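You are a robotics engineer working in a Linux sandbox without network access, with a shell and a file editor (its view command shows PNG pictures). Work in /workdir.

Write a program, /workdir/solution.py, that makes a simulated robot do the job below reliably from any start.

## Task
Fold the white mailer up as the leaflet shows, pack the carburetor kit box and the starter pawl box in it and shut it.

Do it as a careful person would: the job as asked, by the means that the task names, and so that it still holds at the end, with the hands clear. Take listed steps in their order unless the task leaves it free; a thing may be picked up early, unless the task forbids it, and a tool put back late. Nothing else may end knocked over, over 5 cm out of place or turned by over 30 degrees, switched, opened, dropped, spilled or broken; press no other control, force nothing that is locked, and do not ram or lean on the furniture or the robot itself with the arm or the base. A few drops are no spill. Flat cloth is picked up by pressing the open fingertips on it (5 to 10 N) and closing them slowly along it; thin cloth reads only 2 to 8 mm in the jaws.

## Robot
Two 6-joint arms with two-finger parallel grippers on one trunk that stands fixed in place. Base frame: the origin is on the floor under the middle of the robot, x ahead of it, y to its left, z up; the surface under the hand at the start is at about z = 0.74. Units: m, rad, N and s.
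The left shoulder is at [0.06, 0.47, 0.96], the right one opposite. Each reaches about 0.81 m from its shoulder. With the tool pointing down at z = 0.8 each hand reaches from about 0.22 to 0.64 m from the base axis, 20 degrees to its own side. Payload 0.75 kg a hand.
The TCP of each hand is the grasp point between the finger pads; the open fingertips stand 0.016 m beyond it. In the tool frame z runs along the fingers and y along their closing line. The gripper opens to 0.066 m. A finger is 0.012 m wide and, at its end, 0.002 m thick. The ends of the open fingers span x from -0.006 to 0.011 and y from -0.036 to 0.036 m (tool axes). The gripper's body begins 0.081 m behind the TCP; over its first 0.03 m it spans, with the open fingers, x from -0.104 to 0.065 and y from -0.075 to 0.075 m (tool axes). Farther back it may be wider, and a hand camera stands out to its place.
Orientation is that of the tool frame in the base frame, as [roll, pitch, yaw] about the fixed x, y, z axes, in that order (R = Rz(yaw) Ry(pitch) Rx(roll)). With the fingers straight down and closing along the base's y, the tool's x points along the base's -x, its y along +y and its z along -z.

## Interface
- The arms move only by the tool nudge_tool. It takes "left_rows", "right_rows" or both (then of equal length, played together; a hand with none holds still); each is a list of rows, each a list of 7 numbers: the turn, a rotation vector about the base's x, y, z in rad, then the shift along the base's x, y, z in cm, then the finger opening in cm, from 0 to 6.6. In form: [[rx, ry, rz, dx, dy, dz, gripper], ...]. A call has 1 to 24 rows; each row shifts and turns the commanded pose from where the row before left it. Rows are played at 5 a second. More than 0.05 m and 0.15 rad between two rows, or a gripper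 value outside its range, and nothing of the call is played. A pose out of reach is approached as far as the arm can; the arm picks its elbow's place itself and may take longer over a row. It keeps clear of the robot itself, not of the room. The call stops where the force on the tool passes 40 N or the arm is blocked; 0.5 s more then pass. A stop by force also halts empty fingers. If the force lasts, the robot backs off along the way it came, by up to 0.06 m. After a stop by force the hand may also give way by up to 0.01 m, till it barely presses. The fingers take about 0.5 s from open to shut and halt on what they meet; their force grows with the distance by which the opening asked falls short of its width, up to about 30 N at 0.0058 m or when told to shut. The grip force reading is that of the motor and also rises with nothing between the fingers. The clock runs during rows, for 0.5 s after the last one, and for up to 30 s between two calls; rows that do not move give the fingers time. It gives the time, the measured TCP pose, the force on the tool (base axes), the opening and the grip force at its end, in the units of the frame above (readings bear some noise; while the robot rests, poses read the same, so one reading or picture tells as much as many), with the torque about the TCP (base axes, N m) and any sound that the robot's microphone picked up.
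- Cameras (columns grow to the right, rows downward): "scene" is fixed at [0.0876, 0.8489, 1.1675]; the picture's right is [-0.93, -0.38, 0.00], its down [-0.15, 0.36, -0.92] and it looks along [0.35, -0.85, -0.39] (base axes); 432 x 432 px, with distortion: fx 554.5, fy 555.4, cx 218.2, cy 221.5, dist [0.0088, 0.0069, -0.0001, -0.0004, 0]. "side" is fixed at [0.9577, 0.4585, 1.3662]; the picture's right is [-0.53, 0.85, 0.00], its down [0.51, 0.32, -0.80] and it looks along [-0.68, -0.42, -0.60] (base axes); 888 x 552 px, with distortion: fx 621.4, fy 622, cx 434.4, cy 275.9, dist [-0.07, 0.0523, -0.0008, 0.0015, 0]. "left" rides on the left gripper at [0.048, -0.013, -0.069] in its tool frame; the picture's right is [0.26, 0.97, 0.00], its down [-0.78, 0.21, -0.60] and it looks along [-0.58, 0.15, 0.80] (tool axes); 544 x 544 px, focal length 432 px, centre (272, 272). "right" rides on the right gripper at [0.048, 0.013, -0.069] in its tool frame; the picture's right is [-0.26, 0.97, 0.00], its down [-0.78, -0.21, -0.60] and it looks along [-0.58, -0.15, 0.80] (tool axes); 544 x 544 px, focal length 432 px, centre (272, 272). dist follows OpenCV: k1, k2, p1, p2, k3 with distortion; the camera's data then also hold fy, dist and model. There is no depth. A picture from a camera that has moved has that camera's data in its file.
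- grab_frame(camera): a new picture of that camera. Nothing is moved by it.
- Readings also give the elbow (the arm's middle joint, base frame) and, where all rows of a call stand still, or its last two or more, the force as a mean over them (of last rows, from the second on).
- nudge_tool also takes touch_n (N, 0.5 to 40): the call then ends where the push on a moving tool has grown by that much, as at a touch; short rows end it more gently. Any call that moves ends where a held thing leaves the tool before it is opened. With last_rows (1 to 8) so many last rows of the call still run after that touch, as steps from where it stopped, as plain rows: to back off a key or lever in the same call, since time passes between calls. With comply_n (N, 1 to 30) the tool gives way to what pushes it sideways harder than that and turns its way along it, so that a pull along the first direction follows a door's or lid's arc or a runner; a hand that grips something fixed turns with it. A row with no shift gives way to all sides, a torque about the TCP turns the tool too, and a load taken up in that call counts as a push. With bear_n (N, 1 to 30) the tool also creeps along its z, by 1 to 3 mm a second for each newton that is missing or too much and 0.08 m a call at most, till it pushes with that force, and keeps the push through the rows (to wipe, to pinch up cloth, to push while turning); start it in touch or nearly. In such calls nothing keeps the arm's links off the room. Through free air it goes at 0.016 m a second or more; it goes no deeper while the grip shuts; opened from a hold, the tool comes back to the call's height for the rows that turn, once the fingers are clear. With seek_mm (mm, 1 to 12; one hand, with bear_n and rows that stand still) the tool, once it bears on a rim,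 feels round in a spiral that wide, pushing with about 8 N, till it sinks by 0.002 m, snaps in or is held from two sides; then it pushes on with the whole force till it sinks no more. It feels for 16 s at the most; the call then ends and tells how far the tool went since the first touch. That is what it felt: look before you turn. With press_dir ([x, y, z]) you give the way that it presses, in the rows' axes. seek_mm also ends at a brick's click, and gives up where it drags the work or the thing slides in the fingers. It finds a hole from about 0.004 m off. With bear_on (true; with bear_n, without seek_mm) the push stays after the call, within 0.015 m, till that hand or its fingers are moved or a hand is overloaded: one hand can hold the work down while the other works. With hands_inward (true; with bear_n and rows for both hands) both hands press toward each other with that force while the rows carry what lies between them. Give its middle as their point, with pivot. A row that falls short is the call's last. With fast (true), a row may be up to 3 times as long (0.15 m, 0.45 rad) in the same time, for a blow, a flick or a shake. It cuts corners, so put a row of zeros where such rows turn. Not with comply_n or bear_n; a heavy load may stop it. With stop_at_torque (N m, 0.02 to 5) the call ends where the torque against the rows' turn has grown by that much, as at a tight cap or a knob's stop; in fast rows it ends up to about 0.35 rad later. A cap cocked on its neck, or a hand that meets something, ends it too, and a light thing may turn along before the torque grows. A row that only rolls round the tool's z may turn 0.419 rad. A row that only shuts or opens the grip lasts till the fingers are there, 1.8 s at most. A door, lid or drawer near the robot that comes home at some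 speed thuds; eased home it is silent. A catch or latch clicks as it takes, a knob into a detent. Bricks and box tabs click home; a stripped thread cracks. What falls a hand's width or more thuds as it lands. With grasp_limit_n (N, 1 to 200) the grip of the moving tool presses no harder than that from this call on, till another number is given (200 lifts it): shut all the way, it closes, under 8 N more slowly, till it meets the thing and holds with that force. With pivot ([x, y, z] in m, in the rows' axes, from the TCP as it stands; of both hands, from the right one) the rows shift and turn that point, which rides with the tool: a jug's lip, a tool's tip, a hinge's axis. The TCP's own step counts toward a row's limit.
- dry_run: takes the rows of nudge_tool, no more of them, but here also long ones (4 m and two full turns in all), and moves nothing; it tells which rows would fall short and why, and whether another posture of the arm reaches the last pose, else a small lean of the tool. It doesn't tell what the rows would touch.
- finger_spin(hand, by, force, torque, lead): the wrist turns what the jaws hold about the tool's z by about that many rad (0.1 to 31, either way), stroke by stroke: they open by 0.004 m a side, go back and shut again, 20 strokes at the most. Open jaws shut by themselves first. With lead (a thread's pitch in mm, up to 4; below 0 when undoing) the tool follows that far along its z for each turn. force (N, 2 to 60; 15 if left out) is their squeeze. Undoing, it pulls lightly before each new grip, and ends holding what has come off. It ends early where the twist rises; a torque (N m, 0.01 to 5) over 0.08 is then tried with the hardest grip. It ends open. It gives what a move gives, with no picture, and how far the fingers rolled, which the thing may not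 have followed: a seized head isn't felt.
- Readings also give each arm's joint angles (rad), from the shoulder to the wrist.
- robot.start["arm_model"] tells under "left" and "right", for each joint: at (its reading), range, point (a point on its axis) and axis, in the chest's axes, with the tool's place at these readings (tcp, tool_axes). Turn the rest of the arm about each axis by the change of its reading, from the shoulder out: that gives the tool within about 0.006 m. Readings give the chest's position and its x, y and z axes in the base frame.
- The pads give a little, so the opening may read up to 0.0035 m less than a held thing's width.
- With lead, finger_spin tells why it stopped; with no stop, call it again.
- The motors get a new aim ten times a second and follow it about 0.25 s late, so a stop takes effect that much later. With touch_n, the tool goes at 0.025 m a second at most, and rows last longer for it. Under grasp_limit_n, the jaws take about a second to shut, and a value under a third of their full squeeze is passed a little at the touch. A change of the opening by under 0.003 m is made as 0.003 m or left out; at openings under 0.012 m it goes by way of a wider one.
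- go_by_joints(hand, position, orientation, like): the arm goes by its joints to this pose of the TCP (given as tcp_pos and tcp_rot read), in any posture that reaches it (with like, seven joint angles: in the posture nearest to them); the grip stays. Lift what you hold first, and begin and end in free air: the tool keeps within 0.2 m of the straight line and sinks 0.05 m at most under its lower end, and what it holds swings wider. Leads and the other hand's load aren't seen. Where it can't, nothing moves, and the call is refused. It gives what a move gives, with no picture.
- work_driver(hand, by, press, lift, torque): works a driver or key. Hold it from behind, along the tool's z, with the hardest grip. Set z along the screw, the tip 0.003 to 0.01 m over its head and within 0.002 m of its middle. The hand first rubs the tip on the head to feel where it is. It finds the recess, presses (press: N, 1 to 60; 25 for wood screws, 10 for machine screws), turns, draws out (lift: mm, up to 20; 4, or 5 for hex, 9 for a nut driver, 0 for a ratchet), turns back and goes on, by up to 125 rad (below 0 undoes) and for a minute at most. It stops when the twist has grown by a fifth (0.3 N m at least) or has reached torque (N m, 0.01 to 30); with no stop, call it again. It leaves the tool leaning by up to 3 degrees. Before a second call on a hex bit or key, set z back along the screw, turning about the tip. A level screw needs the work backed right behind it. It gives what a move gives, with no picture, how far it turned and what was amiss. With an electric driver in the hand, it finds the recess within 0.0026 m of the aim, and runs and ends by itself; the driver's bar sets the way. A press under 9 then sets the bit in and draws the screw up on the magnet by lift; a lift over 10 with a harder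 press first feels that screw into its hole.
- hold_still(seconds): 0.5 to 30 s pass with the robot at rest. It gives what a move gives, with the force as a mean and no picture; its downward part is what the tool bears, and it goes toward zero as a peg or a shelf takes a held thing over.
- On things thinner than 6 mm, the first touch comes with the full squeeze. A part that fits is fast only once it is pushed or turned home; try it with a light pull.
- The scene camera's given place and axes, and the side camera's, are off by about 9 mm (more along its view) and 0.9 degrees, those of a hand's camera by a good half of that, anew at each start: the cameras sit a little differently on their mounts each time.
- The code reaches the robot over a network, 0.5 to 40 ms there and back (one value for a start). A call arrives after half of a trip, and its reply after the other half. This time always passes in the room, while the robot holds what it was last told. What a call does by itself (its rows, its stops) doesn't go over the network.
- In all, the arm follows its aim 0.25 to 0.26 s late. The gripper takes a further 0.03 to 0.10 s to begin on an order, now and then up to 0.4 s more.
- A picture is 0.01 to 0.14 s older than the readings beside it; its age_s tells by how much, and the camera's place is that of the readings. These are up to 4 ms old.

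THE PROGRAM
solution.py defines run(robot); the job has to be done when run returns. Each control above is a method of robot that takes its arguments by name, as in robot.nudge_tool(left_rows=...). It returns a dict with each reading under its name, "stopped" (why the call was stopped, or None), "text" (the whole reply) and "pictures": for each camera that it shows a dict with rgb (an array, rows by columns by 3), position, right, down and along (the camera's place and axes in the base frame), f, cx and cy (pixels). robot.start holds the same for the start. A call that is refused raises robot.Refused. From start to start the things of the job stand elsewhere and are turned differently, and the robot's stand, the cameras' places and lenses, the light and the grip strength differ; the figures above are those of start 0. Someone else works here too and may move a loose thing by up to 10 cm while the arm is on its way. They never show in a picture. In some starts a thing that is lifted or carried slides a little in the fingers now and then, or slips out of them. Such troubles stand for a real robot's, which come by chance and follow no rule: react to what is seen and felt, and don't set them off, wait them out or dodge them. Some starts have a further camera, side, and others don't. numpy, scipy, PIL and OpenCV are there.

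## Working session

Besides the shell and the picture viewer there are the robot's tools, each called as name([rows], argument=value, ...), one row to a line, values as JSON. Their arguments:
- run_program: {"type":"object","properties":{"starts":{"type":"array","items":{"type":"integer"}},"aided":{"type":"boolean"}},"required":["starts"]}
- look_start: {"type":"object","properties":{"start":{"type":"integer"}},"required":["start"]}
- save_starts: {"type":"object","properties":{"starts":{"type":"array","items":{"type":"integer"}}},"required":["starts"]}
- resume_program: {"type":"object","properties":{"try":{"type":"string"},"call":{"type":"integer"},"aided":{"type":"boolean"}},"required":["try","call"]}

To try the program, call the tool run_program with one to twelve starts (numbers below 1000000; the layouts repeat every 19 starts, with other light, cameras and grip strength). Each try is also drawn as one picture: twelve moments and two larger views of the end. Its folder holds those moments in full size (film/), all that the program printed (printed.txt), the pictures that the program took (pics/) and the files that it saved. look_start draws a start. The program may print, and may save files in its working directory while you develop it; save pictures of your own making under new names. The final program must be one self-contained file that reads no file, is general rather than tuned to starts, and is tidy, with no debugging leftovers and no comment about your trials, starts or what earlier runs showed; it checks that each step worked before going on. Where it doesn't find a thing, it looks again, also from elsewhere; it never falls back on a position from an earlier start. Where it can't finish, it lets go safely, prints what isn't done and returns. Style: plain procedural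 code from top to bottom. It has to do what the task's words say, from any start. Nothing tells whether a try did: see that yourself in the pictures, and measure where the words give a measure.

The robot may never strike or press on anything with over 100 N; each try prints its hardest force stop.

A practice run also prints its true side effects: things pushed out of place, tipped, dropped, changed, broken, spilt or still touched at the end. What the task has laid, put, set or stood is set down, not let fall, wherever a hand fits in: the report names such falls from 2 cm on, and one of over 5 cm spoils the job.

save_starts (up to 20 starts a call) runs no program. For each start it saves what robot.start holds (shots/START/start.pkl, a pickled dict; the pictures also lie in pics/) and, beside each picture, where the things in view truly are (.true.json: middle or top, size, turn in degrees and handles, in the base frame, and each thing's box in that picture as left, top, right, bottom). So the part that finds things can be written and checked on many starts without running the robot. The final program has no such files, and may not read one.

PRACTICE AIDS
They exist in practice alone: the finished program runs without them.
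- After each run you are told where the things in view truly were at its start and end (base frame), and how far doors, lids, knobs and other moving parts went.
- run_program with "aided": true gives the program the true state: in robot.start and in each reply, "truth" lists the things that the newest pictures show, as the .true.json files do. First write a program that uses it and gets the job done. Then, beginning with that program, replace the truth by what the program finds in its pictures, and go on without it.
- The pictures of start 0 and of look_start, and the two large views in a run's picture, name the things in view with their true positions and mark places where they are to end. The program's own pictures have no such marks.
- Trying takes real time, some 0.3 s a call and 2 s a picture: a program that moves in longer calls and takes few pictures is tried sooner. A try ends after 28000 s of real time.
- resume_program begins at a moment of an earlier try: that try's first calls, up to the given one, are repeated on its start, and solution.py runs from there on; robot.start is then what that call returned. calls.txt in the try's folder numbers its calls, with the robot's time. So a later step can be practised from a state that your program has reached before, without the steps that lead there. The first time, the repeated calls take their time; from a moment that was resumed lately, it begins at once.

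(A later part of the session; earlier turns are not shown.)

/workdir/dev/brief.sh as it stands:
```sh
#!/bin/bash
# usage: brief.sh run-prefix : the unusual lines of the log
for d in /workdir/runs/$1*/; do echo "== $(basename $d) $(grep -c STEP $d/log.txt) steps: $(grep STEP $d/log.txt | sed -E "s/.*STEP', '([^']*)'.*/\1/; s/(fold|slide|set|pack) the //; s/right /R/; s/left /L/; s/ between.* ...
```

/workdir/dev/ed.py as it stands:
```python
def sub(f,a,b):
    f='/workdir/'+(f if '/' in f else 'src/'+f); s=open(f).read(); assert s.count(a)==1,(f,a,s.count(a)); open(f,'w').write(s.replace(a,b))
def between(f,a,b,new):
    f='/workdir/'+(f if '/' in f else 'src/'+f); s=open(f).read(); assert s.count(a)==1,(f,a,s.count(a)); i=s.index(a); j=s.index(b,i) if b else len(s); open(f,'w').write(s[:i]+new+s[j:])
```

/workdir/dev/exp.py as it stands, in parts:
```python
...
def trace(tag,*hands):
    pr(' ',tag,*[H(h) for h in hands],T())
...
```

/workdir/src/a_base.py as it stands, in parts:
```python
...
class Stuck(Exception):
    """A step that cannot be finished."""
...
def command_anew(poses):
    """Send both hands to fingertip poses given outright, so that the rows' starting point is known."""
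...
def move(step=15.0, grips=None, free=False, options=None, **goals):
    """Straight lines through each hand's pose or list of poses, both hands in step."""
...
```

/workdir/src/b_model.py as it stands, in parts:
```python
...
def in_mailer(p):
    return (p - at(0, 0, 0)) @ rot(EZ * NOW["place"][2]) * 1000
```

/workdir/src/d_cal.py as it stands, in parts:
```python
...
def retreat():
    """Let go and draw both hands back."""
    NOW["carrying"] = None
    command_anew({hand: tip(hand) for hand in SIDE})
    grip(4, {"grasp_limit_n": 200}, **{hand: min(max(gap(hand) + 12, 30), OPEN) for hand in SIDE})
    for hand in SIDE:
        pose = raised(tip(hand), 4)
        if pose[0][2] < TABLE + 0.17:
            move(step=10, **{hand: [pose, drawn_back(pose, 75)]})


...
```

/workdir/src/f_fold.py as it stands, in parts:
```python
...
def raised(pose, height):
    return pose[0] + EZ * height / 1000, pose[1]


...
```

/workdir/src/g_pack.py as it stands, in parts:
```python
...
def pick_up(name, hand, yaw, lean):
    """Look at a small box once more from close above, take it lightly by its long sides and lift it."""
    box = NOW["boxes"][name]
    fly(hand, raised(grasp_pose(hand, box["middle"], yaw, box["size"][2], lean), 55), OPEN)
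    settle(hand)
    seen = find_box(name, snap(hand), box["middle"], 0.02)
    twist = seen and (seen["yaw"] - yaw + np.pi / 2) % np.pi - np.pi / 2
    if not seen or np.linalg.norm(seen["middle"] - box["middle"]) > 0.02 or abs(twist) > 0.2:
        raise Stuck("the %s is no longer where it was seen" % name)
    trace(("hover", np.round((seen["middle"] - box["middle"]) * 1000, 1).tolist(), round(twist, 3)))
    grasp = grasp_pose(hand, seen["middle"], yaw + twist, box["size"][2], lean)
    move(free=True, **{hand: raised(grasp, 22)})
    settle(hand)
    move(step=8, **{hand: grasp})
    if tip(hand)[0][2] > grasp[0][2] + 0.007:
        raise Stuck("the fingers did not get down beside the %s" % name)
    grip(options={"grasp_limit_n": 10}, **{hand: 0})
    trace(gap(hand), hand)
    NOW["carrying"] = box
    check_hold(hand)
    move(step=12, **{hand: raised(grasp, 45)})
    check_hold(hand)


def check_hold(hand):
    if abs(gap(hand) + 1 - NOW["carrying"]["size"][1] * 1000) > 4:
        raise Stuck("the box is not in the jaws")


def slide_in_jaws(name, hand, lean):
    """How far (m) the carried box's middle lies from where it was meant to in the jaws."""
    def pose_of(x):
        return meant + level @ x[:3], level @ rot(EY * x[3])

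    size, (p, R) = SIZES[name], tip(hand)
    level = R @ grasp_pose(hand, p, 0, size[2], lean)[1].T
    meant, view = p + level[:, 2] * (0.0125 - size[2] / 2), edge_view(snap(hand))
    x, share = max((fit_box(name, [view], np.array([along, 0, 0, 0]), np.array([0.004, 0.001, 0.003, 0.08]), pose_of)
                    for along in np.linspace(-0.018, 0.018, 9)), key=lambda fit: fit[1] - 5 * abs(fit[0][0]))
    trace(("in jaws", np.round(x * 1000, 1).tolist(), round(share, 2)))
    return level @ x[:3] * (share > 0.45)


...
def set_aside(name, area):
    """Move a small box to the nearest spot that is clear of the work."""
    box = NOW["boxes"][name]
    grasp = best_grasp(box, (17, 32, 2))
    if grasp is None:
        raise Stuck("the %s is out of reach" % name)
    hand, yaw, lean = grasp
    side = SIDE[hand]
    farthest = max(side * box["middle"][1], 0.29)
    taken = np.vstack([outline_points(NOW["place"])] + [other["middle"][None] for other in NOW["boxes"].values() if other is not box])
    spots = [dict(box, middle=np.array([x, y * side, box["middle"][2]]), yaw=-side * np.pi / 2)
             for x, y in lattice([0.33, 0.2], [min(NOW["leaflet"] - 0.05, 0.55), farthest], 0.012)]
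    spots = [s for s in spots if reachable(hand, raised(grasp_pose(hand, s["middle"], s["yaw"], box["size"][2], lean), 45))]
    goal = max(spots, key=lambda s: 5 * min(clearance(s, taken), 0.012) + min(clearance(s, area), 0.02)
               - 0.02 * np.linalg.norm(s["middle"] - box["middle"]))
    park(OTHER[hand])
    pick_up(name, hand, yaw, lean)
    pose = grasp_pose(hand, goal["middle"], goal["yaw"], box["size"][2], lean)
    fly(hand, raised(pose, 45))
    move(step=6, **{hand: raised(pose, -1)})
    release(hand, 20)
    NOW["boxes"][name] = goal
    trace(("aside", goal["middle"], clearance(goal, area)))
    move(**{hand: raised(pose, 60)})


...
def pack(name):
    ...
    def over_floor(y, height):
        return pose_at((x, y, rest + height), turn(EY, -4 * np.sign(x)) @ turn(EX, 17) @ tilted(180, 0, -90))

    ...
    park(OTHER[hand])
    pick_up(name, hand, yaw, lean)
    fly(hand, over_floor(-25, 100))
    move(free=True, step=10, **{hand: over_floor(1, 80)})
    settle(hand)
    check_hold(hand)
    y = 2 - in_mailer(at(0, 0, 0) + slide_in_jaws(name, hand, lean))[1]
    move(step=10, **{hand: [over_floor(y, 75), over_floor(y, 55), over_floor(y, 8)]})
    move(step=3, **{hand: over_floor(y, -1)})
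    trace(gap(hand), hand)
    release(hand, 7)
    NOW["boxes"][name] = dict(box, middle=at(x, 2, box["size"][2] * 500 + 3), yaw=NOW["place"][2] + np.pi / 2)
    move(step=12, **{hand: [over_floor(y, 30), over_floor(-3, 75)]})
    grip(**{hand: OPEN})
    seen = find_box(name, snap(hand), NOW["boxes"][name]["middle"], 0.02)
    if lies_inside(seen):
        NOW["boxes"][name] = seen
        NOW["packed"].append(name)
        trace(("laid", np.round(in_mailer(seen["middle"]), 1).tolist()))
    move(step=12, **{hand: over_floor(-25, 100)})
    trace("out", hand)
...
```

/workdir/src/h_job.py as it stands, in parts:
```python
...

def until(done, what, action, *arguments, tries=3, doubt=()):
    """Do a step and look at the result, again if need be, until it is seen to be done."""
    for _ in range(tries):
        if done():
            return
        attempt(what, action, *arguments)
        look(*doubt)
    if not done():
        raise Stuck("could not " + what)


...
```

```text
truly, parts that move: white mailer left lid wing turns from 90 (shut) to 0 (open) degrees: 0 at the start, 0 to 172 on the way, 98.5 at the end; white mailer left back ear turns from 90 (shut) to 0 (open) degrees: 0 at the start, -69.3 to 172 on the way, 89.5 at the end; white mailer right inner wall turns from 90 (shut) to 0 (open) degrees: -0 at the start, -0.1 to 109.9 on the way, 90 at the end; white mailer right wall top turns from 90 (shut) to 0 (open) degrees: -0 at the start, -0.1 to 98.9 on the way, 89.4 at the end; white mailer left outer wall turns from 90 (shut) to 0 (open) degrees: -0 at the start, -10.6 to 90.5 on the way, 89.6 at the end; white mailer left wall top turns from 90 (shut) to 0 (open) degrees: -0 at the start, -0 to 98.9 on the way, 84 at the end; white mailer right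 back ear turns from 90 (shut) to 0 (open) degrees: 0 at the start, -69.3 to 172 on the way, 89.5 at the end; white mailer lid turns from 90 (shut) to 0 (open) degrees: -0 at the start, -1.6 to 91.5 on the way, 91.4 at the end
While trying to set the starter pawl box aside: the starter pawl box is no longer where it was seen.
While trying to pack the starter pawl box: the right hand was stopped on its way.

start 32: the program ran to its end; ended at 1373 s after 768 calls; force stops 0; side effects: none; picture: runs/062_start32/film.png
truly, at the start (base frame, m): white mailer middle [0.381, -0.11, 0.741], turned -115.0 degrees; carburetor kit box middle [0.361, 0.282, 0.749], turned -26.0 degrees; white mailer inside top [0.384, -0.112, 0.743], turned -115.0 degrees; starter pawl box middle [0.402, -0.329, 0.75], turned -90.0 degrees; white mailer left front ear middle [0.35, 0.023, 0.741], turned to -0.0 degrees (shut 90.0, open 0.0); white mailer right lid wing middle [0.49, -0.275, 0.741], turned to 0.0 degrees (shut 90.0, open 0.0); white mailer right back ear middle [0.411, -0.244, 0.741], turned to 0.0 degrees (shut 90.0, open 0.0); white mailer left wall top middle [0.45, 0.035, 0.741], turned to -0.0 degrees (shut 90.0, open 0.0); white mailer left inner wall middle [0.465, 0.068, 0.741], turned to -0.0 degrees (shut 90.0, open 0.0); white mailer left outer wall middle [0.433, 0.001, 0.741], turned to -0.0 degrees (shut 90.0, open 0.0); white mailer right inner wall middle [0.296, -0.289, 0.741], turned to -0.0 degrees (shut 90.0, open 0.0); white mailer right wall top middle [0.312, -0.256, 0.741], turned to -0.0 degrees (shut 90.0, open 0.0); white mailer front wall middle [0.303, -0.074, 0.741], turned to 0.0 degrees (shut 90.0, open 0.0); white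 mailer right outer wall middle [0.328, -0.221, 0.741], turned to -0.0 degrees (shut 90.0, open 0.0); white mailer lid middle [0.535, -0.183, 0.741], turned to -0.0 degrees (shut 90.0, open 0.0); white mailer back wall middle [0.459, -0.147, 0.741], turned to -0.0 degrees (shut 90.0, open 0.0)
truly, at the end (base frame, m): white mailer right wall top middle [0.36, -0.091, 0.811], turned to 84.7 degrees (shut 90.0, open 0.0); white mailer right front ear middle [0.331, -0.09, 0.775], turned to 89.5 degrees (shut 90.0, open 0.0); white mailer left wall top middle [0.365, 0.079, 0.811], turned to 80.3 degrees (shut 90.0, open 0.0); white mailer right lid wing middle [0.362, -0.079, 0.783], turned to 98.7 degrees (shut 90.0, open 0.0); white mailer right outer wall middle [0.36, -0.095, 0.776], turned to 89.6 degrees (shut 90.0, open 0.0); white mailer right inner wall middle [0.36, -0.088, 0.778], turned to 94.6 degrees (shut 90.0, open 0.0); white mailer left front ear middle [0.336, 0.08, 0.775], turned to 89.8 degrees (shut 90.0, open 0.0); white mailer lid middle [0.363, -0.006, 0.808], turned to 91.2 degrees (shut 90.0, open 0.0); white mailer left lid wing middle [0.367, 0.067, 0.784], turned to 99.2 degrees (shut 90.0, open 0.0); white mailer left outer wall middle [0.365, 0.082, 0.776], turned to 89.7 degrees (shut 90.0, open 0.0); white mailer left inner wall middle [0.365, 0.075, 0.778], turned to 99.0 degrees (shut 90.0, open 0.0); white mailer front wall middle [0.311, -0.005, 0.776], turned to 89.3 degrees (shut 90.0, open 0.0); white mailer tuck flap middle [0.314, -0.005, 0.775], turned to 88.4 degrees (shut 90.0, open 0.0); white mailer back wall middle [0.413, -0.008, 0.776], turned to 91.1 degrees (shut 90.0, open 0.0)
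truly, parts that move: white mailer left front ear turns from 90 (shut) to 0 (open) degrees: -0 at the start, -60.7 to 172 on the way, 89.8 at the end; white mailer right lid wing turns from 90 (shut) to 0 (open) degrees: 0 at the start, -21.8 to 172 on the way, 98.7 at the end; white mailer right back ear turns from 90 (shut) to 0 (open) degrees: 0 at the start, -69.2 to 172 on the way, 89.5 at the end; white mailer left wall top turns from 90 (shut) to 0 (open) degrees: -0 at the start, -0 to 98.1 on the way, 80.3 at the end; white mailer left inner wall turns from 90 (shut) to 0 (open) degrees: -0 at the start, -0 to 111.7 on the way, 99 at the end; white mailer left outer wall turns from 90 (shut) to 0 (open) degrees: -0 at the start, -10.3 to 90.6 on the way, 89.7 at the end; white mailer right inner wall turns from 90 (shut) to 0 (open) degrees: -0 at the start, -0 to 111.3 on the way, 94.6 at the end; white mailer right wall top turns from 90 (shut) to 0 (open) degrees: -0 at the start, -0 to 98 on the way, 84.7 at the end

start 34: the program ran to its end; ended at 1438 s after 808 calls; force stops 0; side effects: none; picture: runs/062_start34/film.png
truly, at the start (base frame, m): white mailer middle [0.347, -0.026, 0.741], turned -86.0 degrees; carburetor kit box middle [0.329, 0.338, 0.749], turned 42.0 degrees; white mailer inside top [0.351, -0.026, 0.743], turned -86.0 degrees; starter pawl box middle [0.292, -0.367, 0.75], turned -39.0 degrees; white mailer right wall top middle [0.358, -0.187, 0.741], turned to -0.0 degrees (shut 90.0, open 0.0); white mailer right outer wall middle [0.356, -0.149, 0.741], turned to -0.0 degrees (shut 90.0, open 0.0); white mailer right inner wall middle [0.361, -0.224, 0.741], turned to -0.0 degrees (shut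 90.0, open 0.0); white mailer right back ear middle [0.439, -0.128, 0.741], turned to 0.0 degrees (shut 90.0, open 0.0); white mailer right front ear middle [0.27, -0.14, 0.741], turned to -0.0 degrees (shut 90.0, open 0.0); white mailer left outer wall middle [0.338, 0.096, 0.741], turned to -0.0 degrees (shut 90.0, open 0.0); white mailer left wall top middle [0.335, 0.134, 0.741], turned to -0.0 degrees (shut 90.0, open 0.0); white mailer left inner wall middle [0.333, 0.171, 0.741], turned to -0.0 degrees (shut 90.0, open 0.0); white mailer left back ear middle [0.423, 0.087, 0.741], turned to 0.0 degrees (shut 90.0, open 0.0); white mailer right lid wing middle [0.524, -0.116, 0.741], turned to 0.0 degrees (shut 90.0, open 0.0); white mailer left front ear middle [0.255, 0.075, 0.741], turned to -0.0 degrees (shut 90.0, open 0.0); white mailer back wall middle [0.433, -0.02, 0.741], turned to -0.0 degrees (shut 90.0, open 0.0)
truly, at the end (base frame, m): white mailer left wall top middle [0.364, 0.084, 0.811], turned to 88.3 degrees (shut 90.0, open 0.0); white mailer right wall top middle [0.373, -0.086, 0.811], turned to 81.0 degrees (shut 90.0, open 0.0); white mailer left front ear middle [0.335, 0.083, 0.775], turned to 89.6 degrees (shut 90.0, open 0.0); white mailer right front ear middle [0.344, -0.087, 0.775], turned to 89.5 degrees (shut 90.0, open 0.0); white mailer left outer wall middle [0.364, 0.088, 0.776], turned to 89.6 degrees (shut 90.0, open 0.0); white mailer left lid wing middle [0.367, 0.072, 0.783], turned to 98.7 degrees (shut 90.0, open 0.0); white mailer left inner wall middle [0.364, 0.08, 0.777], turned to 91.1 degrees (shut 90.0, open 0.0); white mailer right lid wing middle [0.374, -0.074, 0.783], turned to 98.8 degrees (shut 90.0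, open 0.0); white mailer right outer wall middle [0.373, -0.089, 0.776], turned to 89.7 degrees (shut 90.0, open 0.0); white mailer right inner wall middle [0.373, -0.082, 0.778], turned to 98.4 degrees (shut 90.0, open 0.0); white mailer lid middle [0.369, -0.001, 0.808], turned to 91.3 degrees (shut 90.0, open 0.0); white mailer front wall middle [0.317, -0.004, 0.776], turned to 89.3 degrees (shut 90.0, open 0.0); white mailer tuck flap middle [0.32, -0.003, 0.775], turned to 88.4 degrees (shut 90.0, open 0.0); white mailer back wall middle [0.419, 0.002, 0.776], turned to 91.1 degrees (shut 90.0, open 0.0)
truly, parts that move: white mailer right wall top turns from 90 (shut) to 0 (open) degrees: -0 at the start, -0 to 98.2 on the way, 81 at the end; white mailer right outer wall turns from 90 (shut) to 0 (open) degrees: -0 at the start, -6 to 90.6 on the way, 89.7 at the end; white mailer right inner wall turns from 90 (shut) to 0 (open) degrees: -0 at the start, -0 to 112 on the way, 98.4 at the end; white mailer right back ear turns from 90 (shut) to 0 (open) degrees: 0 at the start, -61.7 to 172 on the way, 89.5 at the end; white mailer right front ear turns from 90 (shut) to 0 (open) degrees: -0 at the start, -33.6 to 172 on the way, 89.5 at the end; white mailer left outer wall turns from 90 (shut) to 0 (open) degrees: -0 at the start, -11 to 90.6 on the way, 89.6 at the end; white mailer left wall top turns from 90 (shut) to 0 (open) degrees: -0 at the start, -0 to 99.4 on the way, 88.3 at the end; white mailer left inner wall turns from 90 (shut) to 0 (open) degrees: -0 at the start, -0 to 110.5 on the way, 91.1 at the end

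start 35: the program ran to its end; ended at 1435 s after 792 calls; force stops 0; side effects: none; picture: runs/062_start35/film.png
truly, at the start (base frame, m): white mailer middle [0.307, 0.005, 0.741], turned -117.0 degrees; carburetor kit box middle [0.376, 0.293, 0.749], turned 94.0 degrees; white mailer inside top [0.31, 0.003, 0.743], turned -117.0 degrees; starter pawl box middle [0.339, -0.313, 0.75], turned 2.0 degrees; white mailer left inner wall middle [0.397, 0.181, 0.741], turned to -0.0 degrees (shut 90.0, open 0.0); white mailer left wall top middle [0.38, 0.148, 0.741], turned to -0.0 degrees (shut 90.0, open 0.0); white mailer left outer wall middle [0.363, 0.114, 0.741], turned to -0.0 degrees (shut 90.0, open 0.0); white mailer right back ear middle [0.332, -0.13, 0.741], turned to 0.0 degrees (shut 90.0, open 0.0); white mailer left front ear middle [0.281, 0.139, 0.741], turned to -0.0 degrees (shut 90.0, open 0.0); white mailer right outer wall middle [0.25, -0.105, 0.741], turned to -0.0 degrees (shut 90.0, open 0.0); white mailer right lid wing middle [0.411, -0.164, 0.741], turned to 0.0 degrees (shut 90.0, open 0.0); white mailer right wall top middle [0.233, -0.138, 0.741], turned to -0.0 degrees (shut 90.0, open 0.0); white mailer left back ear middle [0.431, 0.062, 0.741], turned to 0.0 degrees (shut 90.0, open 0.0); white mailer right inner wall middle [0.216, -0.171, 0.741], turned to -0.0 degrees (shut 90.0, open 0.0); white mailer back wall middle [0.383, -0.035, 0.741], turned to -0.0 degrees (shut 90.0, open 0.0); white mailer lid middle [0.458, -0.073, 0.741], turned to -0.0 degrees (shut 90.0, open 0.0)
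truly, at the end (base frame, m): white mailer left wall top middle [0.356, 0.086, 0.81], turned to 93.9 degrees (shut 90.0, open 0.0); white mailer right wall top middle [0.356, -0.084, 0.811], turned to 89.6 degrees (shut 90.0, open 0.0); white mailer left front ear middle [0.327, 0.086, 0.775], turned to 89.5 degrees (shut 90.0, open 0.0); white mailer right front ear middle [0.327, -0.084, 0.775], turned to 89.5 degrees (shut 90.0, open 0.0); white mailer left outer wall middle [0.356, 0.089, 0.776], turned to 89.6 degrees (shut 90.0, open 0.0); white mailer left lid wing middle [0.358, 0.074, 0.783], turned to 98.9 degrees (shut 90.0, open 0.0); white mailer right lid wing middle [0.358, -0.072, 0.783], turned to 98.8 degrees (shut 90.0, open 0.0); white mailer right outer wall middle [0.356, -0.088, 0.776], turned to 89.6 degrees (shut 90.0, open 0.0); white mailer left inner wall middle [0.356, 0.082, 0.776], turned to 85.5 degrees (shut 90.0, open 0.0); white mailer right inner wall middle [0.356, -0.08, 0.777], turned to 89.8 degrees (shut 90.0, open 0.0); white mailer lid middle [0.356, 0.001, 0.808], turned to 91.4 degrees (shut 90.0, open 0.0); white mailer front wall middle [0.304, 0.001, 0.776], turned to 89.3 degrees (shut 90.0, open 0.0); white mailer tuck flap middle [0.307, 0.001, 0.775], turned to 88.3 degrees (shut 90.0, open 0.0); white mailer back wall middle [0.407, 0.001, 0.776], turned to 91.1 degrees (shut 90.0, open 0.0)
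truly, parts that move: white mailer left inner wall turns from 90 (shut) to 0 (open) degrees: -0 at the start, -0 to 110.7 on the way, 85.5 at the end; white mailer left wall top turns from 90 (shut) to 0 (open) degrees: -0 at the start, -0 to 98.9 on the way, 93.9 at the end; white mailer left outer wall turns from 90 (shut) to 0 (open) degrees: -0 at the start, -8.5 to 90.6 on the way, 89.6 at the end; white mailer right back ear turns from 90 (shut) to 0 (open) degrees: 0 at the start, -54.9 to 172 on the way, 89.4 at the end; white mailer left front ear turns from 90 (shut) to 0 (open) degrees: -0 at the start, -53 to 172 on the way, 89.5 at the end; white mailer right outer wall turns from 90 (shut) to 0 (open) degrees: -0 at the start, -5.7 to 90.6 on the way, 89.6 at the end; white mailer right lid wing turns from 90 (shut) to 0 (open) degrees: 0 at the start, -19.3 to 172 on the way, 98.8 at the end; white mailer right wall top turns from 90 (shut) to 0 (open) degrees: -0 at the start, -0 to 98 on the way, 89.6 at the end

start 36: the program ran to its end; ended at 1394 s after 764 calls; force stops 0; side effects: none; picture: runs/062_start36/film.png
truly, at the start (base frame, m): white mailer middle [0.346, -0.11, 0.741], turned -99.0 degrees; carburetor kit box middle [0.34, 0.269, 0.749], turned 25.0 degrees; white mailer inside top [0.35, -0.111, 0.743], turned -99.0 degrees; starter pawl box middle [0.465, -0.356, 0.75], turned -77.0 degrees; white mailer left wall top middle [0.371, 0.049, 0.741], turned to -0.0 degrees (shut 90.0, open 0.0); white mailer left inner wall middle [0.377, 0.085, 0.741], turned to -0.0 degrees (shut 90.0, open 0.0); white mailer left outer wall middle [0.366, 0.012, 0.741], turned to -0.0 degrees (shut 90.0, open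 0.0); white mailer left front ear middle [0.28, 0.01, 0.741], turned to -0.0 degrees (shut 90.0, open 0.0); white mailer left back ear middle [0.447, -0.017, 0.741], turned to 0.0 degrees (shut 90.0, open 0.0); white mailer front wall middle [0.262, -0.096, 0.741], turned to 0.0 degrees (shut 90.0, open 0.0); white mailer right inner wall middle [0.315, -0.305, 0.741], turned to -0.0 degrees (shut 90.0, open 0.0); white mailer back wall middle [0.431, -0.123, 0.741], turned to -0.0 degrees (shut 90.0, open 0.0); white mailer left lid wing middle [0.53, -0.036, 0.741], turned to 0.0 degrees (shut 90.0, open 0.0); white mailer right back ear middle [0.413, -0.23, 0.741], turned to 0.0 degrees (shut 90.0, open 0.0); white mailer right lid wing middle [0.498, -0.238, 0.741], turned to 0.0 degrees (shut 90.0, open 0.0); white mailer right wall top middle [0.321, -0.269, 0.741], turned to -0.0 degrees (shut 90.0, open 0.0)
truly, at the end (base frame, m): white mailer middle [0.369, 0.002, 0.741], turned -89.0 degrees; white mailer right wall top middle [0.371, -0.083, 0.811], turned to 87.2 degrees (shut 90.0, open 0.0); white mailer left wall top middle [0.367, 0.087, 0.811], turned to 89.1 degrees (shut 90.0, open 0.0); white mailer right front ear middle [0.342, -0.084, 0.775], turned to 89.5 degrees (shut 90.0, open 0.0); white mailer right lid wing middle [0.372, -0.071, 0.783], turned to 98.9 degrees (shut 90.0, open 0.0); white mailer right outer wall middle [0.371, -0.086, 0.776], turned to 89.6 degrees (shut 90.0, open 0.0); white mailer left front ear middle [0.337, 0.086, 0.775], turned to 89.5 degrees (shut 90.0, open 0.0); white mailer right inner wall middle [0.371, -0.079, 0.777], turned to 92.2 degrees (shut 90.0, open 0.0); white mailer left outer wall middle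 [0.366, 0.091, 0.776], turned to 89.6 degrees (shut 90.0, open 0.0); white mailer left lid wing middle [0.369, 0.075, 0.783], turned to 98.9 degrees (shut 90.0, open 0.0); white mailer left inner wall middle [0.367, 0.084, 0.777], turned to 90.3 degrees (shut 90.0, open 0.0); white mailer lid middle [0.369, 0.002, 0.808], turned to 91.3 degrees (shut 90.0, open 0.0); white mailer front wall middle [0.317, 0.001, 0.776], turned to 89.3 degrees (shut 90.0, open 0.0); white mailer tuck flap middle [0.32, 0.001, 0.775], turned to 88.3 degrees (shut 90.0, open 0.0); white mailer back wall middle [0.419, 0.003, 0.776], turned to 91.1 degrees (shut 90.0, open 0.0)
truly, parts that move: white mailer left wall top turns from 90 (shut) to 0 (open) degrees: -0 at the start, -0 to 98.5 on the way, 89.1 at the end; white mailer left inner wall turns from 90 (shut) to 0 (open) degrees: -0 at the start, -0.1 to 111.4 on the way, 90.3 at the end; white mailer left outer wall turns from 90 (shut) to 0 (open) degrees: -0 at the start, -11.3 to 90.6 on the way, 89.6 at the end; white mailer left front ear turns from 90 (shut) to 0 (open) degrees: -0 at the start, -33.8 to 172 on the way, 89.5 at the end; white mailer left back ear turns from 90 (shut) to 0 (open) degrees: 0 at the start, -68.5 to 172 on the way, 89.5 at the end; white mailer front wall turns from 90 (shut) to 0 (open) degrees: 0 at the start, 0 to 150.1 on the way, 89.3 at the end; white mailer right inner wall turns from 90 (shut) to 0 (open) degrees: -0 at the start, -0 to 110.6 on the way, 92.2 at the end; white mailer back wall turns from 90 (shut) to 0 (open) degrees: -0 at the start, -0 to 159.8 on the way, 91.1 at the end
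```

```bash
cd /workdir; dev/brief.sh 062 | sed -E 's/straight, RBE, RFE, LBE, LFE, straight, Routerx2, Louterx2, carburetor, starter, flap, Rwing, Lwing,/USUAL/' | grep -v "^DONE" | cut -c1-200; grep -c laid runs/062*/log.txt | tr '\n' ' '; grep -h laid runs/062*/log.txt | cut -c1-40 | tr '\n' ' '
```

```text
== 062_start19 27 steps:  carburetor aside, starter asidex2, blankx2, back, blank, back, frontx3, USUAL lid,
  ('STUCK', 'the starter pawl box is no longer where it was seen') 
STOPPED stopped in row 1 (right hand): the held thing left the tool; the commanded pose is now the measured 
== 062_start22 24 steps:  carburetor aside, starter aside, blankx2, backx2, frontx2, USUAL lid,
LOOK 774 [353, -6, -88] moved [-7, -5, -1] back=91 lid=91 flap=85 LW=101 RW=115 ERR RW+15[0, 0, 0]
== 062_start25 24 steps:  carburetor aside, blankx2, back, blank, back, frontx2, USUAL lid,
LOOK 522 [362, 3, -90] moved [1, 4, 0] ERR RT+8[0, 0, 0]
LOOK 547 [363, 4, -91] moved [1, 1, 0] LO=49 LT=38 ERR RT+8[-1, 0, 0]
LOOK 591 [362, -1, -90] moved [-2, -5, 0] ERR RT+8[0, 0, 0]
LOOK 627 [362, -1, -90] moved [0, 1, 0] ERR RT+8[-1, 0, 0]
LOOK 659 [361, -1, -90] moved [0, 0, 0] ERR RT+8[-1, 0, 0]
LOOK 684 [364, -2, -89] moved [3, -1, 1] flap=79 ERR RT+8[-1, -1, -1]
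LOOK 711 [363, -2, -91] moved [-1, 0, -2] flap=78 RW=100 ERR RT+8[-1, -1, 0]
LOOK 738 [361, -1, -89] moved [-1, 0, 2] flap=78 LW=99 RW=100 ERR RT+9[-1, 0, 0]
STOPPED stopped in row 5 (right hand): the held thing left the tool; the commanded pose is now the measured 
LOOK 771 [355, -3, -89] moved [-7, -2, -1] back=92 lid=91 flap=85 LW=101 RW=102 ERR RT+9[-2, 0, 0]
== 062_start26 24 steps:  carburetor aside, blankx3, backx2, frontx2, USUAL lid,
STOPPED stopped in row 2 (left hand): the force on the tool passed its limit at 40 N (the readings are from 
LOOK 766 [354, -1, -90] moved [-7, -5, 0] back=92 lid=88 flap=88 LW=101 RW=115 ERR RW+16[1, 0, 0]
== 062_start28 24 steps:  carburetor aside, starter aside, blankx2, backx2, frontx2, USUAL lid,
LOOK 520 [361, 9, -90] moved [-1, 5, -1] ERR RT+10 RI-9[-1, 0, -1]
LOOK 546 [361, 10, -91] moved [1, 1, -1] LO=49 LT=35 ERR RT+10 RI-9[0, 0, 0]
LOOK 584 [360, 7, -91] moved [-1, -3, 0] ERR RT+10 RI-9[-1, 0, 0]
LOOK 615 [360, 6, -91] moved [0, 0, 0] ERR RT+10 RI-9[-1, 0, 0]
LOOK 646 [360, 6, -91] moved [0, -1, 0] ERR RT+10 RI-9[-1, 0, 0]
LOOK 672 [362, 6, -90] moved [2, 0, 1] flap=78 ERR RT+10 RI-9[-1, 0, 0]
LOOK 700 [361, 4, -93] moved [-1, -1, -2] flap=78 RW=99 ERR RT+10 RI-9[-1, 0, 0]
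LOOK 728 [361, 3, -91] moved [0, -1, 1] flap=78 LW=99 RW=99 ERR RT+10 RI-9[-1, 1, 0]
LOOK 759 [352, -1, -92] moved [-9, -4, -1] back=91 lid=91 flap=85 LW=101 RW=117 ERR RT+10 RW+18 RI-9[-1, 0, 0]
== 062_start29 25 steps:  carburetor aside, starter aside, blankx2, back, blank, back, frontx2, USUAL lid,
LOOK 695 [363, -5, -90] moved [2, -3, 1] flap=77 ERR RW+8[0, 0, 0]
== 062_start30 25 steps:  carburetor aside, starter aside, blankx2, back, blank, back, frontx2, USUAL lid,
LOOK 497 [361, -1, -90] moved [0, -2, 0] back=85 RO=49 RT=38 ERR RT+8[0, 0, -1]
STOPPED stopped in row 3 (right hand): the held thing left the tool; the commanded pose is now the measured 
LOOK 782 [353, 2, -91] moved [-8, -2, 0] back=92 lid=91 flap=85 LW=117 RW=100 ERR LW+18[-1, -1, 0]
== 062_start31 27 steps:  carburetor aside, starter aside, blankx2, back, blankx2, back, frontx2, straight, RBE, RFE, LBE, LFE, straight, Routerx2, Louterx2, carburetor, starterx2, flap, Rwing, Lwing,
  ('STUCK', 'the starter pawl box is no longer where it was seen') 
REACH left hand out of reach, approached as fa
  ('fit', 0.06, (0.61)) 
REACH left hand out of reach, approached as fa
STOPPED stopped in row 5 (right hand): the held thing left the tool; the commanded pose is now the measured 
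  ('STUCK', 'the right hand was stopped on its way') LT=85 LI=95
== 062_start32 24 steps:  carburetor aside, starter aside, blankx2, backx2, frontx2, USUAL lid,
LOOK 594 [362, 1, -90] moved [0, -4, 0] ERR LT+10 LI-9[-1, 0, 0]
LOOK 623 [361, 2, -91] moved [-1, 1, 0] ERR LT+10 LI-9[0, 0, 0]
LOOK 653 [361, 0, -90] moved [0, -2, 1] ERR LT+10 LI-9[-1, 0, 0]
LOOK 679 [364, -3, -90] moved [3, -3, 1] flap=76 ERR RW+9 LT+10 LI-9[-1, -1, 0]
LOOK 707 [363, -4, -91] moved [-1, 0, -2] flap=76 RW=100 ERR LT+10 LI-9[0, -1, 0]
LOOK 735 [366, 1, -90] moved [3, 5, 1] flap=76 LW=99 RW=100 ERR LT+10 LI-9[0, 0, 0]
STOPPED stopped in row 5 (right hand): the held thing left the tool; the commanded pose is now the measured 
LOOK 768 [359, -3, -92] moved [-7, -4, -1] back=92 lid=90 flap=86 LW=116 RW=100 ERR LT+10 LW+17 LI-9[0, 0, 0]
== 062_start34 25 steps:  carburetor aside, starter aside, blankx2, backx3, frontx2, USUAL lid,
LOOK 559 [363, 2, -90] moved [0, 3, 0] ERR RT+9[0, 0, 0]
LOOK 585 [365, 3, -90] moved [2, 1, 0] LO=48 LT=35 ERR RT+9[0, -1, 0]
LOOK 629 [365, 1, -90] moved [0, -2, 0] ERR RT+9[0, 0, 0]
LOOK 659 [365, 1, -90] moved [0, 0, 0] back=91 ERR RT+9[0, 0, 0]
LOOK 692 [365, 0, -90] moved [0, -1, 0] back=91 ERR RT+9[0, 0, 0]
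LOOK 718 [366, 2, -89] moved [1, 2, 1] flap=78 ERR RT+9[-1, -1, 0]
LOOK 746 [366, 2, -90] moved [-1, 0, -1] flap=77 RW=100 ERR RT+9 RI-8[-1, -1, 0]
LOOK 774 [365, 3, -87] moved [-1, 1, 2] flap=78 LW=99 RW=100 ERR RT+9 RI-8[-1, -1, 0]
STOPPED stopped in row 5 (right hand): the held thing left the tool; the commanded pose is now the measured 
LOOK 808 [361, 0, -87] moved [-4, -3, 0] back=91 lid=90 flap=85 LW=101 RW=115 ERR RT+9 RW+16 RI-8[-1, -1, 0]
== 062_start35 25 steps:  carburetor aside, starter aside, blank, back, blankx2, back, frontx2, USUAL lid,
STOPPED stopped in row 5 (right hand): the held thing left the tool; the commanded pose is now the measured 
STOPPED stopped in row 1 (right hand): the held thing left the tool; the commanded pose is now the measured 
LOOK 792 [352, 2, -90] moved [-8, -5, 0] back=91 lid=91 flap=108 LW=100 RW=115 ERR RW+16 flap+19[0, 0, 0]
== 062_start36 24 steps:  carburetor aside, blankx2, starter aside, backx2, frontx2, USUAL lid,
STOPPED stopped in row 4 (right hand): the held thing left the tool; the commanded pose is now the measured 
LOOK 764 [361, 5, -88] moved [-6, -1, 0] back=91 lid=91 flap=85 LW=100 RW=116 ERR RW+17[0, 1, -1]
runs/062_start19/log.txt:2 runs/062_start22/log.txt:2 runs/062_start25/log.txt:2 runs/062_start26/log.txt:2 runs/062_start28/log.txt:2 runs/062_start29/log.txt:2 runs/062_start30/log.txt:2 runs/062_start31/log.txt:2 runs/062_start32/log.txt:2 runs/062_start34/log.txt:2 runs/062_start35/log.txt:2 runs/062_start36/log.txt:2   ('laid', [-26.3, 1.2, 10.0]) LT=93 fro   ('laid', [35.1, 2.0, 11.1]) RT=91 RI=8   ('laid', [-31.2, 1.5, 10.2]) LT=88 fro   ('laid', [32.6, 1.4, 11.3]) RT=88 RI=9   ('laid', [-29.8, 2.5, 10.5]) LT=85 fro   ('laid', [35.2, 2.6, 11.1]) RT=82 RI=9   ('laid', [-29.2, 0.1, 10.4]) LT=87 fro   ('laid',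 [34.6, -1.6, 11.6]) RT=91 RI=   ('laid', [-28.6, 1.3, 10.5]) LT=94 fro   ('laid', [34.6, 1.6, 11.8]) RT=80 RI=9   ('laid', [-29.3, 1.4, 9.5]) LT=95 fron   ('laid', [36.0, 1.6, 11.2]) RT=93 fron   ('laid', [-28.3, 0.9, 9.8]) LT=95 fron   ('laid', [35.6, 2.1, 11.4]) RT=85 fron   ('laid', [-27.7, 4.1, 10.2]) LT=85 fro   ('laid', [34.8, 2.3, 11.2]) RT=90 RI=8   ('laid', [-30.2, 2.4, 10.4]) LT=80 fro   ('laid', [36.8, 2.9, 11.3]) RT=85 fron   ('laid', [-27.6, 2.8, 10.6]) LT=89 fro   ('laid', [34.8, 3.5, 11.1]) RT=81 RI=9   ('laid', [-26.6, -0.5, 10.2]) LT=95 fr   ('laid', [36.3, 2.6, 11.2]) RT=90 fron   ('laid', [-30.8, 3.5, 10.2]) LT=90 fro   ('laid', [34.6, 2.5, 11.7]) RT=88 RI=9 
```

View /workdir/runs/062_start31/film.png

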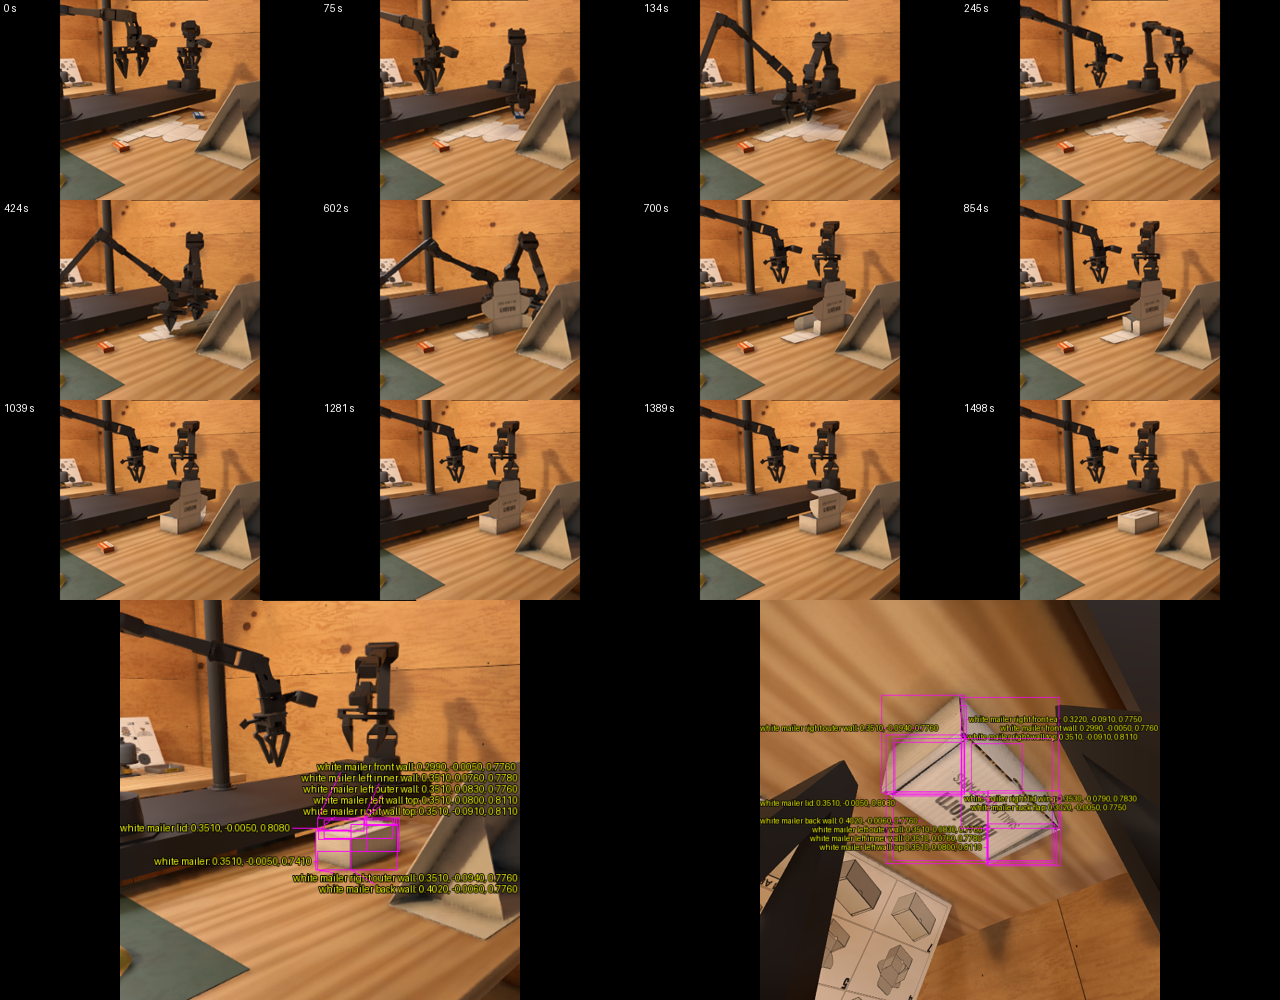

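```bash
cd /workdir; c() { sed -E 's/np.float64//g; s/ [LR][FB]E=(9[7-9]|10[01]|89|90)\b//g; s/ [LR][IOT]=(8[0-9]|9[0-9])\b//g; s/ (front|back)=(89|90|91)\b//g' | cut -c1-170; }; grep -B4 -A4 "STUCK" runs/062_start19/log.txt | c; echo; grep -A32 -m1 "STEP', 'fold the front'" runs/062_start19/log.txt | c | head -24; echo ---31; grep -B4 -A4 "STUCK" runs/062_start31/log.txt | c;  grep -B8 -A2 "fit', 0.06" runs/062_start31/log.txt | c; echo ---34; grep -A22 -m1 "STEP', 'fold the back'" runs/062_start34/log.txt | c
```

```text
  ('box', 'star', (0.72))  |d 0 0 1 0 t0
BOX star [331.9, -189.4, 750.6] 103.694
  ('STEP', 'set the starter pawl box aside')  |d 0 0 1 0 t0
  ('box', 'star', (0.57))  |d 0 0 1 0 t0
  ('STUCK', 'the starter pawl box is no longer where it was seen')  |d 0 0 1 0 t0
GBJ left None
GBJ right None
  ('box', 'star', (0.78))  |d 0 0 1 0 t0
  ('box', 'star', (0.8))  |d 0 0 1 0 t0

  ('STEP', 'fold the front') RBE=-26 |d -0 0 2 0 t0
  ('in', 15) l:(-101,-85,4.9) e(-16,3,1) F[-15,-11,14] RBE=-26 |d -0 1 1 0 t0
  up l:(-77,-88,40.7) e(1,-0,2) F[0,0,-4] LFE=9 RBE=-26 LBE=-26 |d 1 2 1 0 t0
  under l:(-64,-109,29.7) e(-10,-3,-5) F[-14,-10,8] LFE=10 RBE=-26 LBE=-26 |d 12 20 1 6 t0
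  lift l:(-62,-47,88.0) e(1,-1,-0) F[-1,-3,3] LFE=10 RBE=-26 LBE=-26 |d 12 20 1 6 t0
  out l:(-132,-96,108.0) e(1,-2,1) F[1,5,-4] LFE=10 RBE=-26 |d 12 20 1 6 t0
  ('fit', 0.025, (0.7)) LFE=10 RBE=-26 |d 12 20 1 6 t0
LOOK 311 [390, -19, -99] moved [16, -17, 6] LFE=9 LBE=-26 RBE=-27 ERR [0, 0, 0]
  ('STEP', 'fold the front') LFE=10 RBE=-26 |d -0 0 1 -0 t0
  ('in', 14) l:(-97,-84,4.6) e(-13,4,0) F[-13,-8,10] LFE=11 RBE=-26 |d 1 -1 1 -0 t0
  up l:(-80,-88,38.8) e(-2,-0,0) F[-1,0,-4] LFE=55 RBE=-26 LBE=-26 |d 1 -1 1 -0 t0
  under l:(-61,-104,29.5) e(-7,3,-6) F[-7,-4,1] LFE=32 front=6 RBE=-26 LBE=-26 |d 1 -1 1 1 t0
  lift l:(-66,-52,80.5) e(-3,-5,-8) F[-5,-10,3] front=94 LFE=35 RBE=-26 LBE=-26 |d 2 2 1 -0 t0
  out l:(-132,-94,107.3) e(0,-0,0) F[2,4,-5] front=52 LFE=25 RBE=-26 |d 2 2 1 -0 t0
  ('fit', 0.025, (0.66)) LFE=25 front=52 RBE=-26 |d 2 2 1 -0 t0
LOOK 341 [390, -22, -100] moved [0, -3, -1] front=52 LFE=24 LBE=-26 RBE=-27 ERR [1, 1, 0]
  ('STEP', 'fold the front') LFE=25 front=52 RBE=-26 |d -1 1 1 0 t0
  ('flat', np.int64(166)) r:(-18,-3,23.1) e(-12,-20,6) F[9,-9,9] front=155 LFE=-51 LBE=-26 RFE=-51 RBE=-26 |d 0 6 1 1 t0
  out r:(-16,-82,123.1) e(-1,-1,2) F[0,1,-2] LFE=-20 LBE=-26 RFE=-23 |d -1 3 2 1 t0
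  ('fit', 0.025, (0.68)) RFE=-23 LFE=-20 RBE=-26 |d -1 3 2 1 t0
LOOK 375 [393, -22, -99] moved [3, 0, 1] LFE=-20 LBE=-26 RFE=-24 RBE=-27 ERR [0, 1, 1]
  ('STEP', 'set the mailer straight') RFE=-23 LFE=-20 RBE=-26 |d -1 0 2 1 t0
  2.1 r:(32,-51,48.3) e(-0,-1,0) F[4,-1,3] RFE=-23 RBE=-26 LFE=-20 |d -1 0 1 1 t0
  slid r:(33,-49,48.3) e(1,1,0) F[9,-5,0] RFE=-23 back=87 LFE=-20 RBE=-26 |d 2 3 2 -1 t0
---31
  ('box', 'star', (0.86))  |d 0 0 1 0 t0
BOX star [355.9, -351.3, 750.3] 170.794
  ('STEP', 'set the starter pawl box aside')  |d 0 0 1 0 t0
  ('box', 'star', 0)  |d 0 0 1 0 t0
  ('STUCK', 'the starter pawl box is no longer where it was seen')  |d 0 0 1 0 t0
GBJ left None
GBJ right None
  ('box', 'star', (0.8))  |d 0 0 1 0 t0
  ('box', 'star', (0.79))  |d 0 0 1 0 t0
--
  41.0 r:(394,-35,7.6) e(-1,0,0) F[1,-3,0] |d -2 -1 1 1 t0
STOPPED stopped in row 5 (right hand): the held thing left the tool; the commanded pose is now the measured 
GBJ left None
GBJ right None
  ('STUCK', 'the right hand was stopped on its way') |d -2 -1 1 1 t0
GBJ left None
GBJ right None
  ('fit', 0.025, (0.66)) |d -2 -1 1 1 t0
LOOK 698 [360, -3, -90] moved [0, 0, 0] ERR [-1, 2, 1]
  ('box', 'star', (0.79))  |d 0 0 1 0 t0
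BOX star [320.3, -395.9, 750.3] 171.252
  ('STEP', 'slide the blank between the arms')  |d 0 0 1 0 t0
   TIGHT left ['touch_down:36'] 6
REACH left hand out of reach, approached as fa
   TIGHT left ['touch_down:36'] 3
  ('dragged', 1.4) l:(-106,30,1.5) e(7,2,9) F[2,4,5] r:(90,57,2.1) e(-4,21,9) F[10,5,13]  |d 22 -13 1 15 t0
  ('fit', 0.025, (0.29))  |d 21 -13 2 15 t0
  ('fit', 0.06, (0.61))  |d 21 -13 2 15 t0
LOOK 94 [277, 17, -100] moved [-21, -13, 15]  ERR [0, -1, 0]
  ('STEP', 'slide the blank between the arms')  |d 1 0 2 0 t0
---34
  ('STEP', 'fold the back')  |d 0 0 2 0 t0
  ('in', 13) r:(95,77,7.4) e(9,5,3) F[17,-7,13]  |d -1 1 1 1 t0
  up r:(78,72,40.4) e(-1,0,2) F[0,1,-4]  |d -1 1 1 1 t0
  under r:(54,105,34.9) e(0,-1,0) F[4,-4,4]  |d -1 1 1 1 t0
   TIGHT right ['start_wall:97'] 4
  lift r:(65,25,83.5) e(-0,-2,2) F[-2,3,-4]  |d -1 1 1 1 t0
  out r:(134,86,107.8) e(1,-1,1) F[-3,3,-5]  |d -2 0 2 1 t0
  ('fit', 0.025, (0.72))  |d -2 0 2 1 t0
LOOK 210 [369, 0, -103] moved [2, 2, 1]  ERR [-1, 0, 0]
  ('STEP', 'fold the back')  |d -0 -1 2 0 t0
  ('in', 13) r:(94,75,4.8) e(9,3,1) F[17,-9,11]  |d -3 -1 1 1 t0
  up r:(82,75,38.5) e(3,3,-0) F[3,0,-3] RBE=44 |d -3 -1 1 1 t0
  under r:(60,110,28.9) e(6,4,-6) F[7,-4,2] RBE=31 |d -3 -1 1 1 t0
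   TIGHT right ['start_wall:97'] 3
  lift r:(71,41,81.2) e(6,14,-1) F[-1,6,-7] RBE=21 back=88 |d -3 -1 1 1 t0
  out r:(132,87,105.9) e(-1,-0,-0) F[-2,2,-5] RBE=19 back=42 |d -4 -3 1 1 t0
  ('fit', 0.025, (0.68)) RBE=19 |d -4 -3 1 1 t0
LOOK 239 [369, 5, -102] moved [-1, 4, 1] back=42 RBE=17 ERR [-1, 0, 0]
  ('STEP', 'fold the back') RBE=19 |d 0 -1 1 -0 t0
  ('flat', np.int64(158)) r:(49,-10,33.3) e(-7,5,12) F[-2,1,8] RBE=-62 LBE=-62 back=158 |d 2 2 1 -0 t0
  out r:(132,102,99.5) e(0,-0,1) F[-3,5,-6] LBE=-28 RBE=-28 |d 1 0 2 -0 t0
  ('fit', 0.025, (0.67)) RBE=-28 |d 1 0 2 -0 t0
LOOK 275 [369, 5, -102] moved [1, 0, 0] back=93 LBE=-27 RBE=-29 ERR [-1, -1, 0]
```

```bash
cd /workdir/dev; cat > /tmp/e.py <<'E'
from ed import *
sub('d_cal.py','''    """Let go and draw both hands back."""
    NOW["carrying"] = None
    command_anew({hand: tip(hand) for hand in SIDE})
''','''    """Let go and draw both hands back."""
    command_anew({hand: tip(hand) for hand in SIDE})
    if NOW["carrying"]:
        put_back()
''')
sub('g_pack.py','''    NOW["carrying"] = box
    check_hold(hand)
''','''    NOW.update(carrying=box, taken=(hand, grasp))
    check_hold(hand)
''')
sub('g_pack.py','''def slide_in_jaws(''','''def put_back():
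    """Lower a box that is still in the jaws to where it was taken; of one that slipped out, note where that was."""
    box, (hand, pose) = NOW["carrying"], NOW["taken"]
    box_below = np.r_[tip(hand)[0][:2], pose[0][2]]
    if gap(hand) > 15 and tip(hand)[0][2] > pose[0][2] + 0.002:
        try:
            if np.linalg.norm(box_below - pose[0]) > 0.02:
                move(step=10, **{hand: (np.r_[box_below[:2], TABLE + 0.11], tip(hand)[1])})
                fly(hand, raised(pose, 45))
            box_below = pose[0]
        except Stuck:
            box_below = np.r_[tip(hand)[0][:2], pose[0][2]]
        move(step=6, **{hand: (box_below, pose[1])})
    box["middle"], NOW["carrying"] = np.r_[box_below[:2], box["middle"][2]], None


def slide_in_jaws(''')
sub('g_pack.py','''    goal = max(spots, key''','''    if not spots:
        raise Stuck("there is no free spot for the %s" % name)
    goal = max(spots, key''')
sub('g_pack.py','''    move(step=3, **{hand: over_floor(y, -1)})
    trace(gap(hand), hand)
''','''    move(step=3, **{hand: over_floor(y, -1)})
    trace(gap(hand), hand)
    if in_mailer(tip(hand)[0])[2] > rest + 10:
        raise Stuck("the %s did not get down to the mailer's floor" % name)
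''')
sub('h_job.py','tries=3, doubt','tries=4, doubt')
E
./dp /tmp/e.py; grep -h -B1 "'box'.*\|laid" ../runs/062*/log.txt | grep -A0 -E "^  (4|5)[0-9]\.[0-9].* [lr]:\(-?[23][0-9],-?[0-9]," | cut -c1-60 | head -30; python -c "import pyflakes" ; python -c "import black"; python -c "import pycodestyle"; python -c "import yapf"
```

```text
  50.6 l:(-26,-1,9.8) e(1,-2,1) F[-3,-2,6] front=90 LI=87 ba
--
  40.7 r:(34,2,11.5) e(1,0,1) F[2,-1,4] RI=88 RO=90 front=90
--
  50.8 l:(-30,2,8.0) e(-3,-0,-1) F[-7,-5,5] LI=92 front=89 L
--
  41.0 r:(32,2,10.7) e(-1,-1,0) F[1,0,4] RI=91 front=89 RO=9
--
  51.1 l:(-29,3,13.4) e(-2,1,5) F[-5,-3,8] LI=94 front=90 LO
--
  40.9 r:(35,4,11.3) e(2,2,1) F[1,-1,2] RI=98 RO=90 front=90
--
  50.9 l:(-29,1,7.8) e(-2,-2,-1) F[-3,-2,1] front=89 LI=92 L
--
  41.0 r:(34,-0,10.3) e(1,-2,-0) F[0,0,1] RI=88 front=89 RO=
--
  51.1 l:(-28,0,11.0) e(-1,-1,3) F[-5,-3,7] front=90 LI=85 L
--
  41.1 r:(33,4,12.6) e(0,-1,2) F[3,-3,7] RI=99 RO=90 front=9
--
  50.9 l:(-28,0,10.1) e(-1,-0,2) F[-3,-1,4] front=90 LI=85 L
--
  41.0 r:(35,2,9.6) e(2,-1,-1) F[8,-4,4] RI=86 RO=90 front=9
--
  51.0 l:(-28,2,9.0) e(-1,-1,0) F[-2,-1,3] front=89 LI=85 LO
--
  40.9 r:(34,1,11.4) e(1,-0,1) F[5,-2,5] RI=94 RO=90 front=8
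--
  51.0 l:(-27,5,8.6) e(-0,2,0) F[-9,-6,7] front=89 LI=95 bac
--Traceback (most recent call last):
  File "<string>", line 1, in <module>
    import pyflakes
ModuleNotFoundError: No module named 'pyflakes'
Traceback (most recent call last):
  File "<string>", line 1, in <module>
    import black
ModuleNotFoundError: No module named 'black'
Traceback (most recent call last):
  File "<string>", line 1, in <module>
    import pycodestyle
ModuleNotFoundError: No module named 'pycodestyle'
Traceback (most recent call last):
  File "<string>", line 1, in <module>
    import yapf
ModuleNotFoundError: No module named 'yapf'
```

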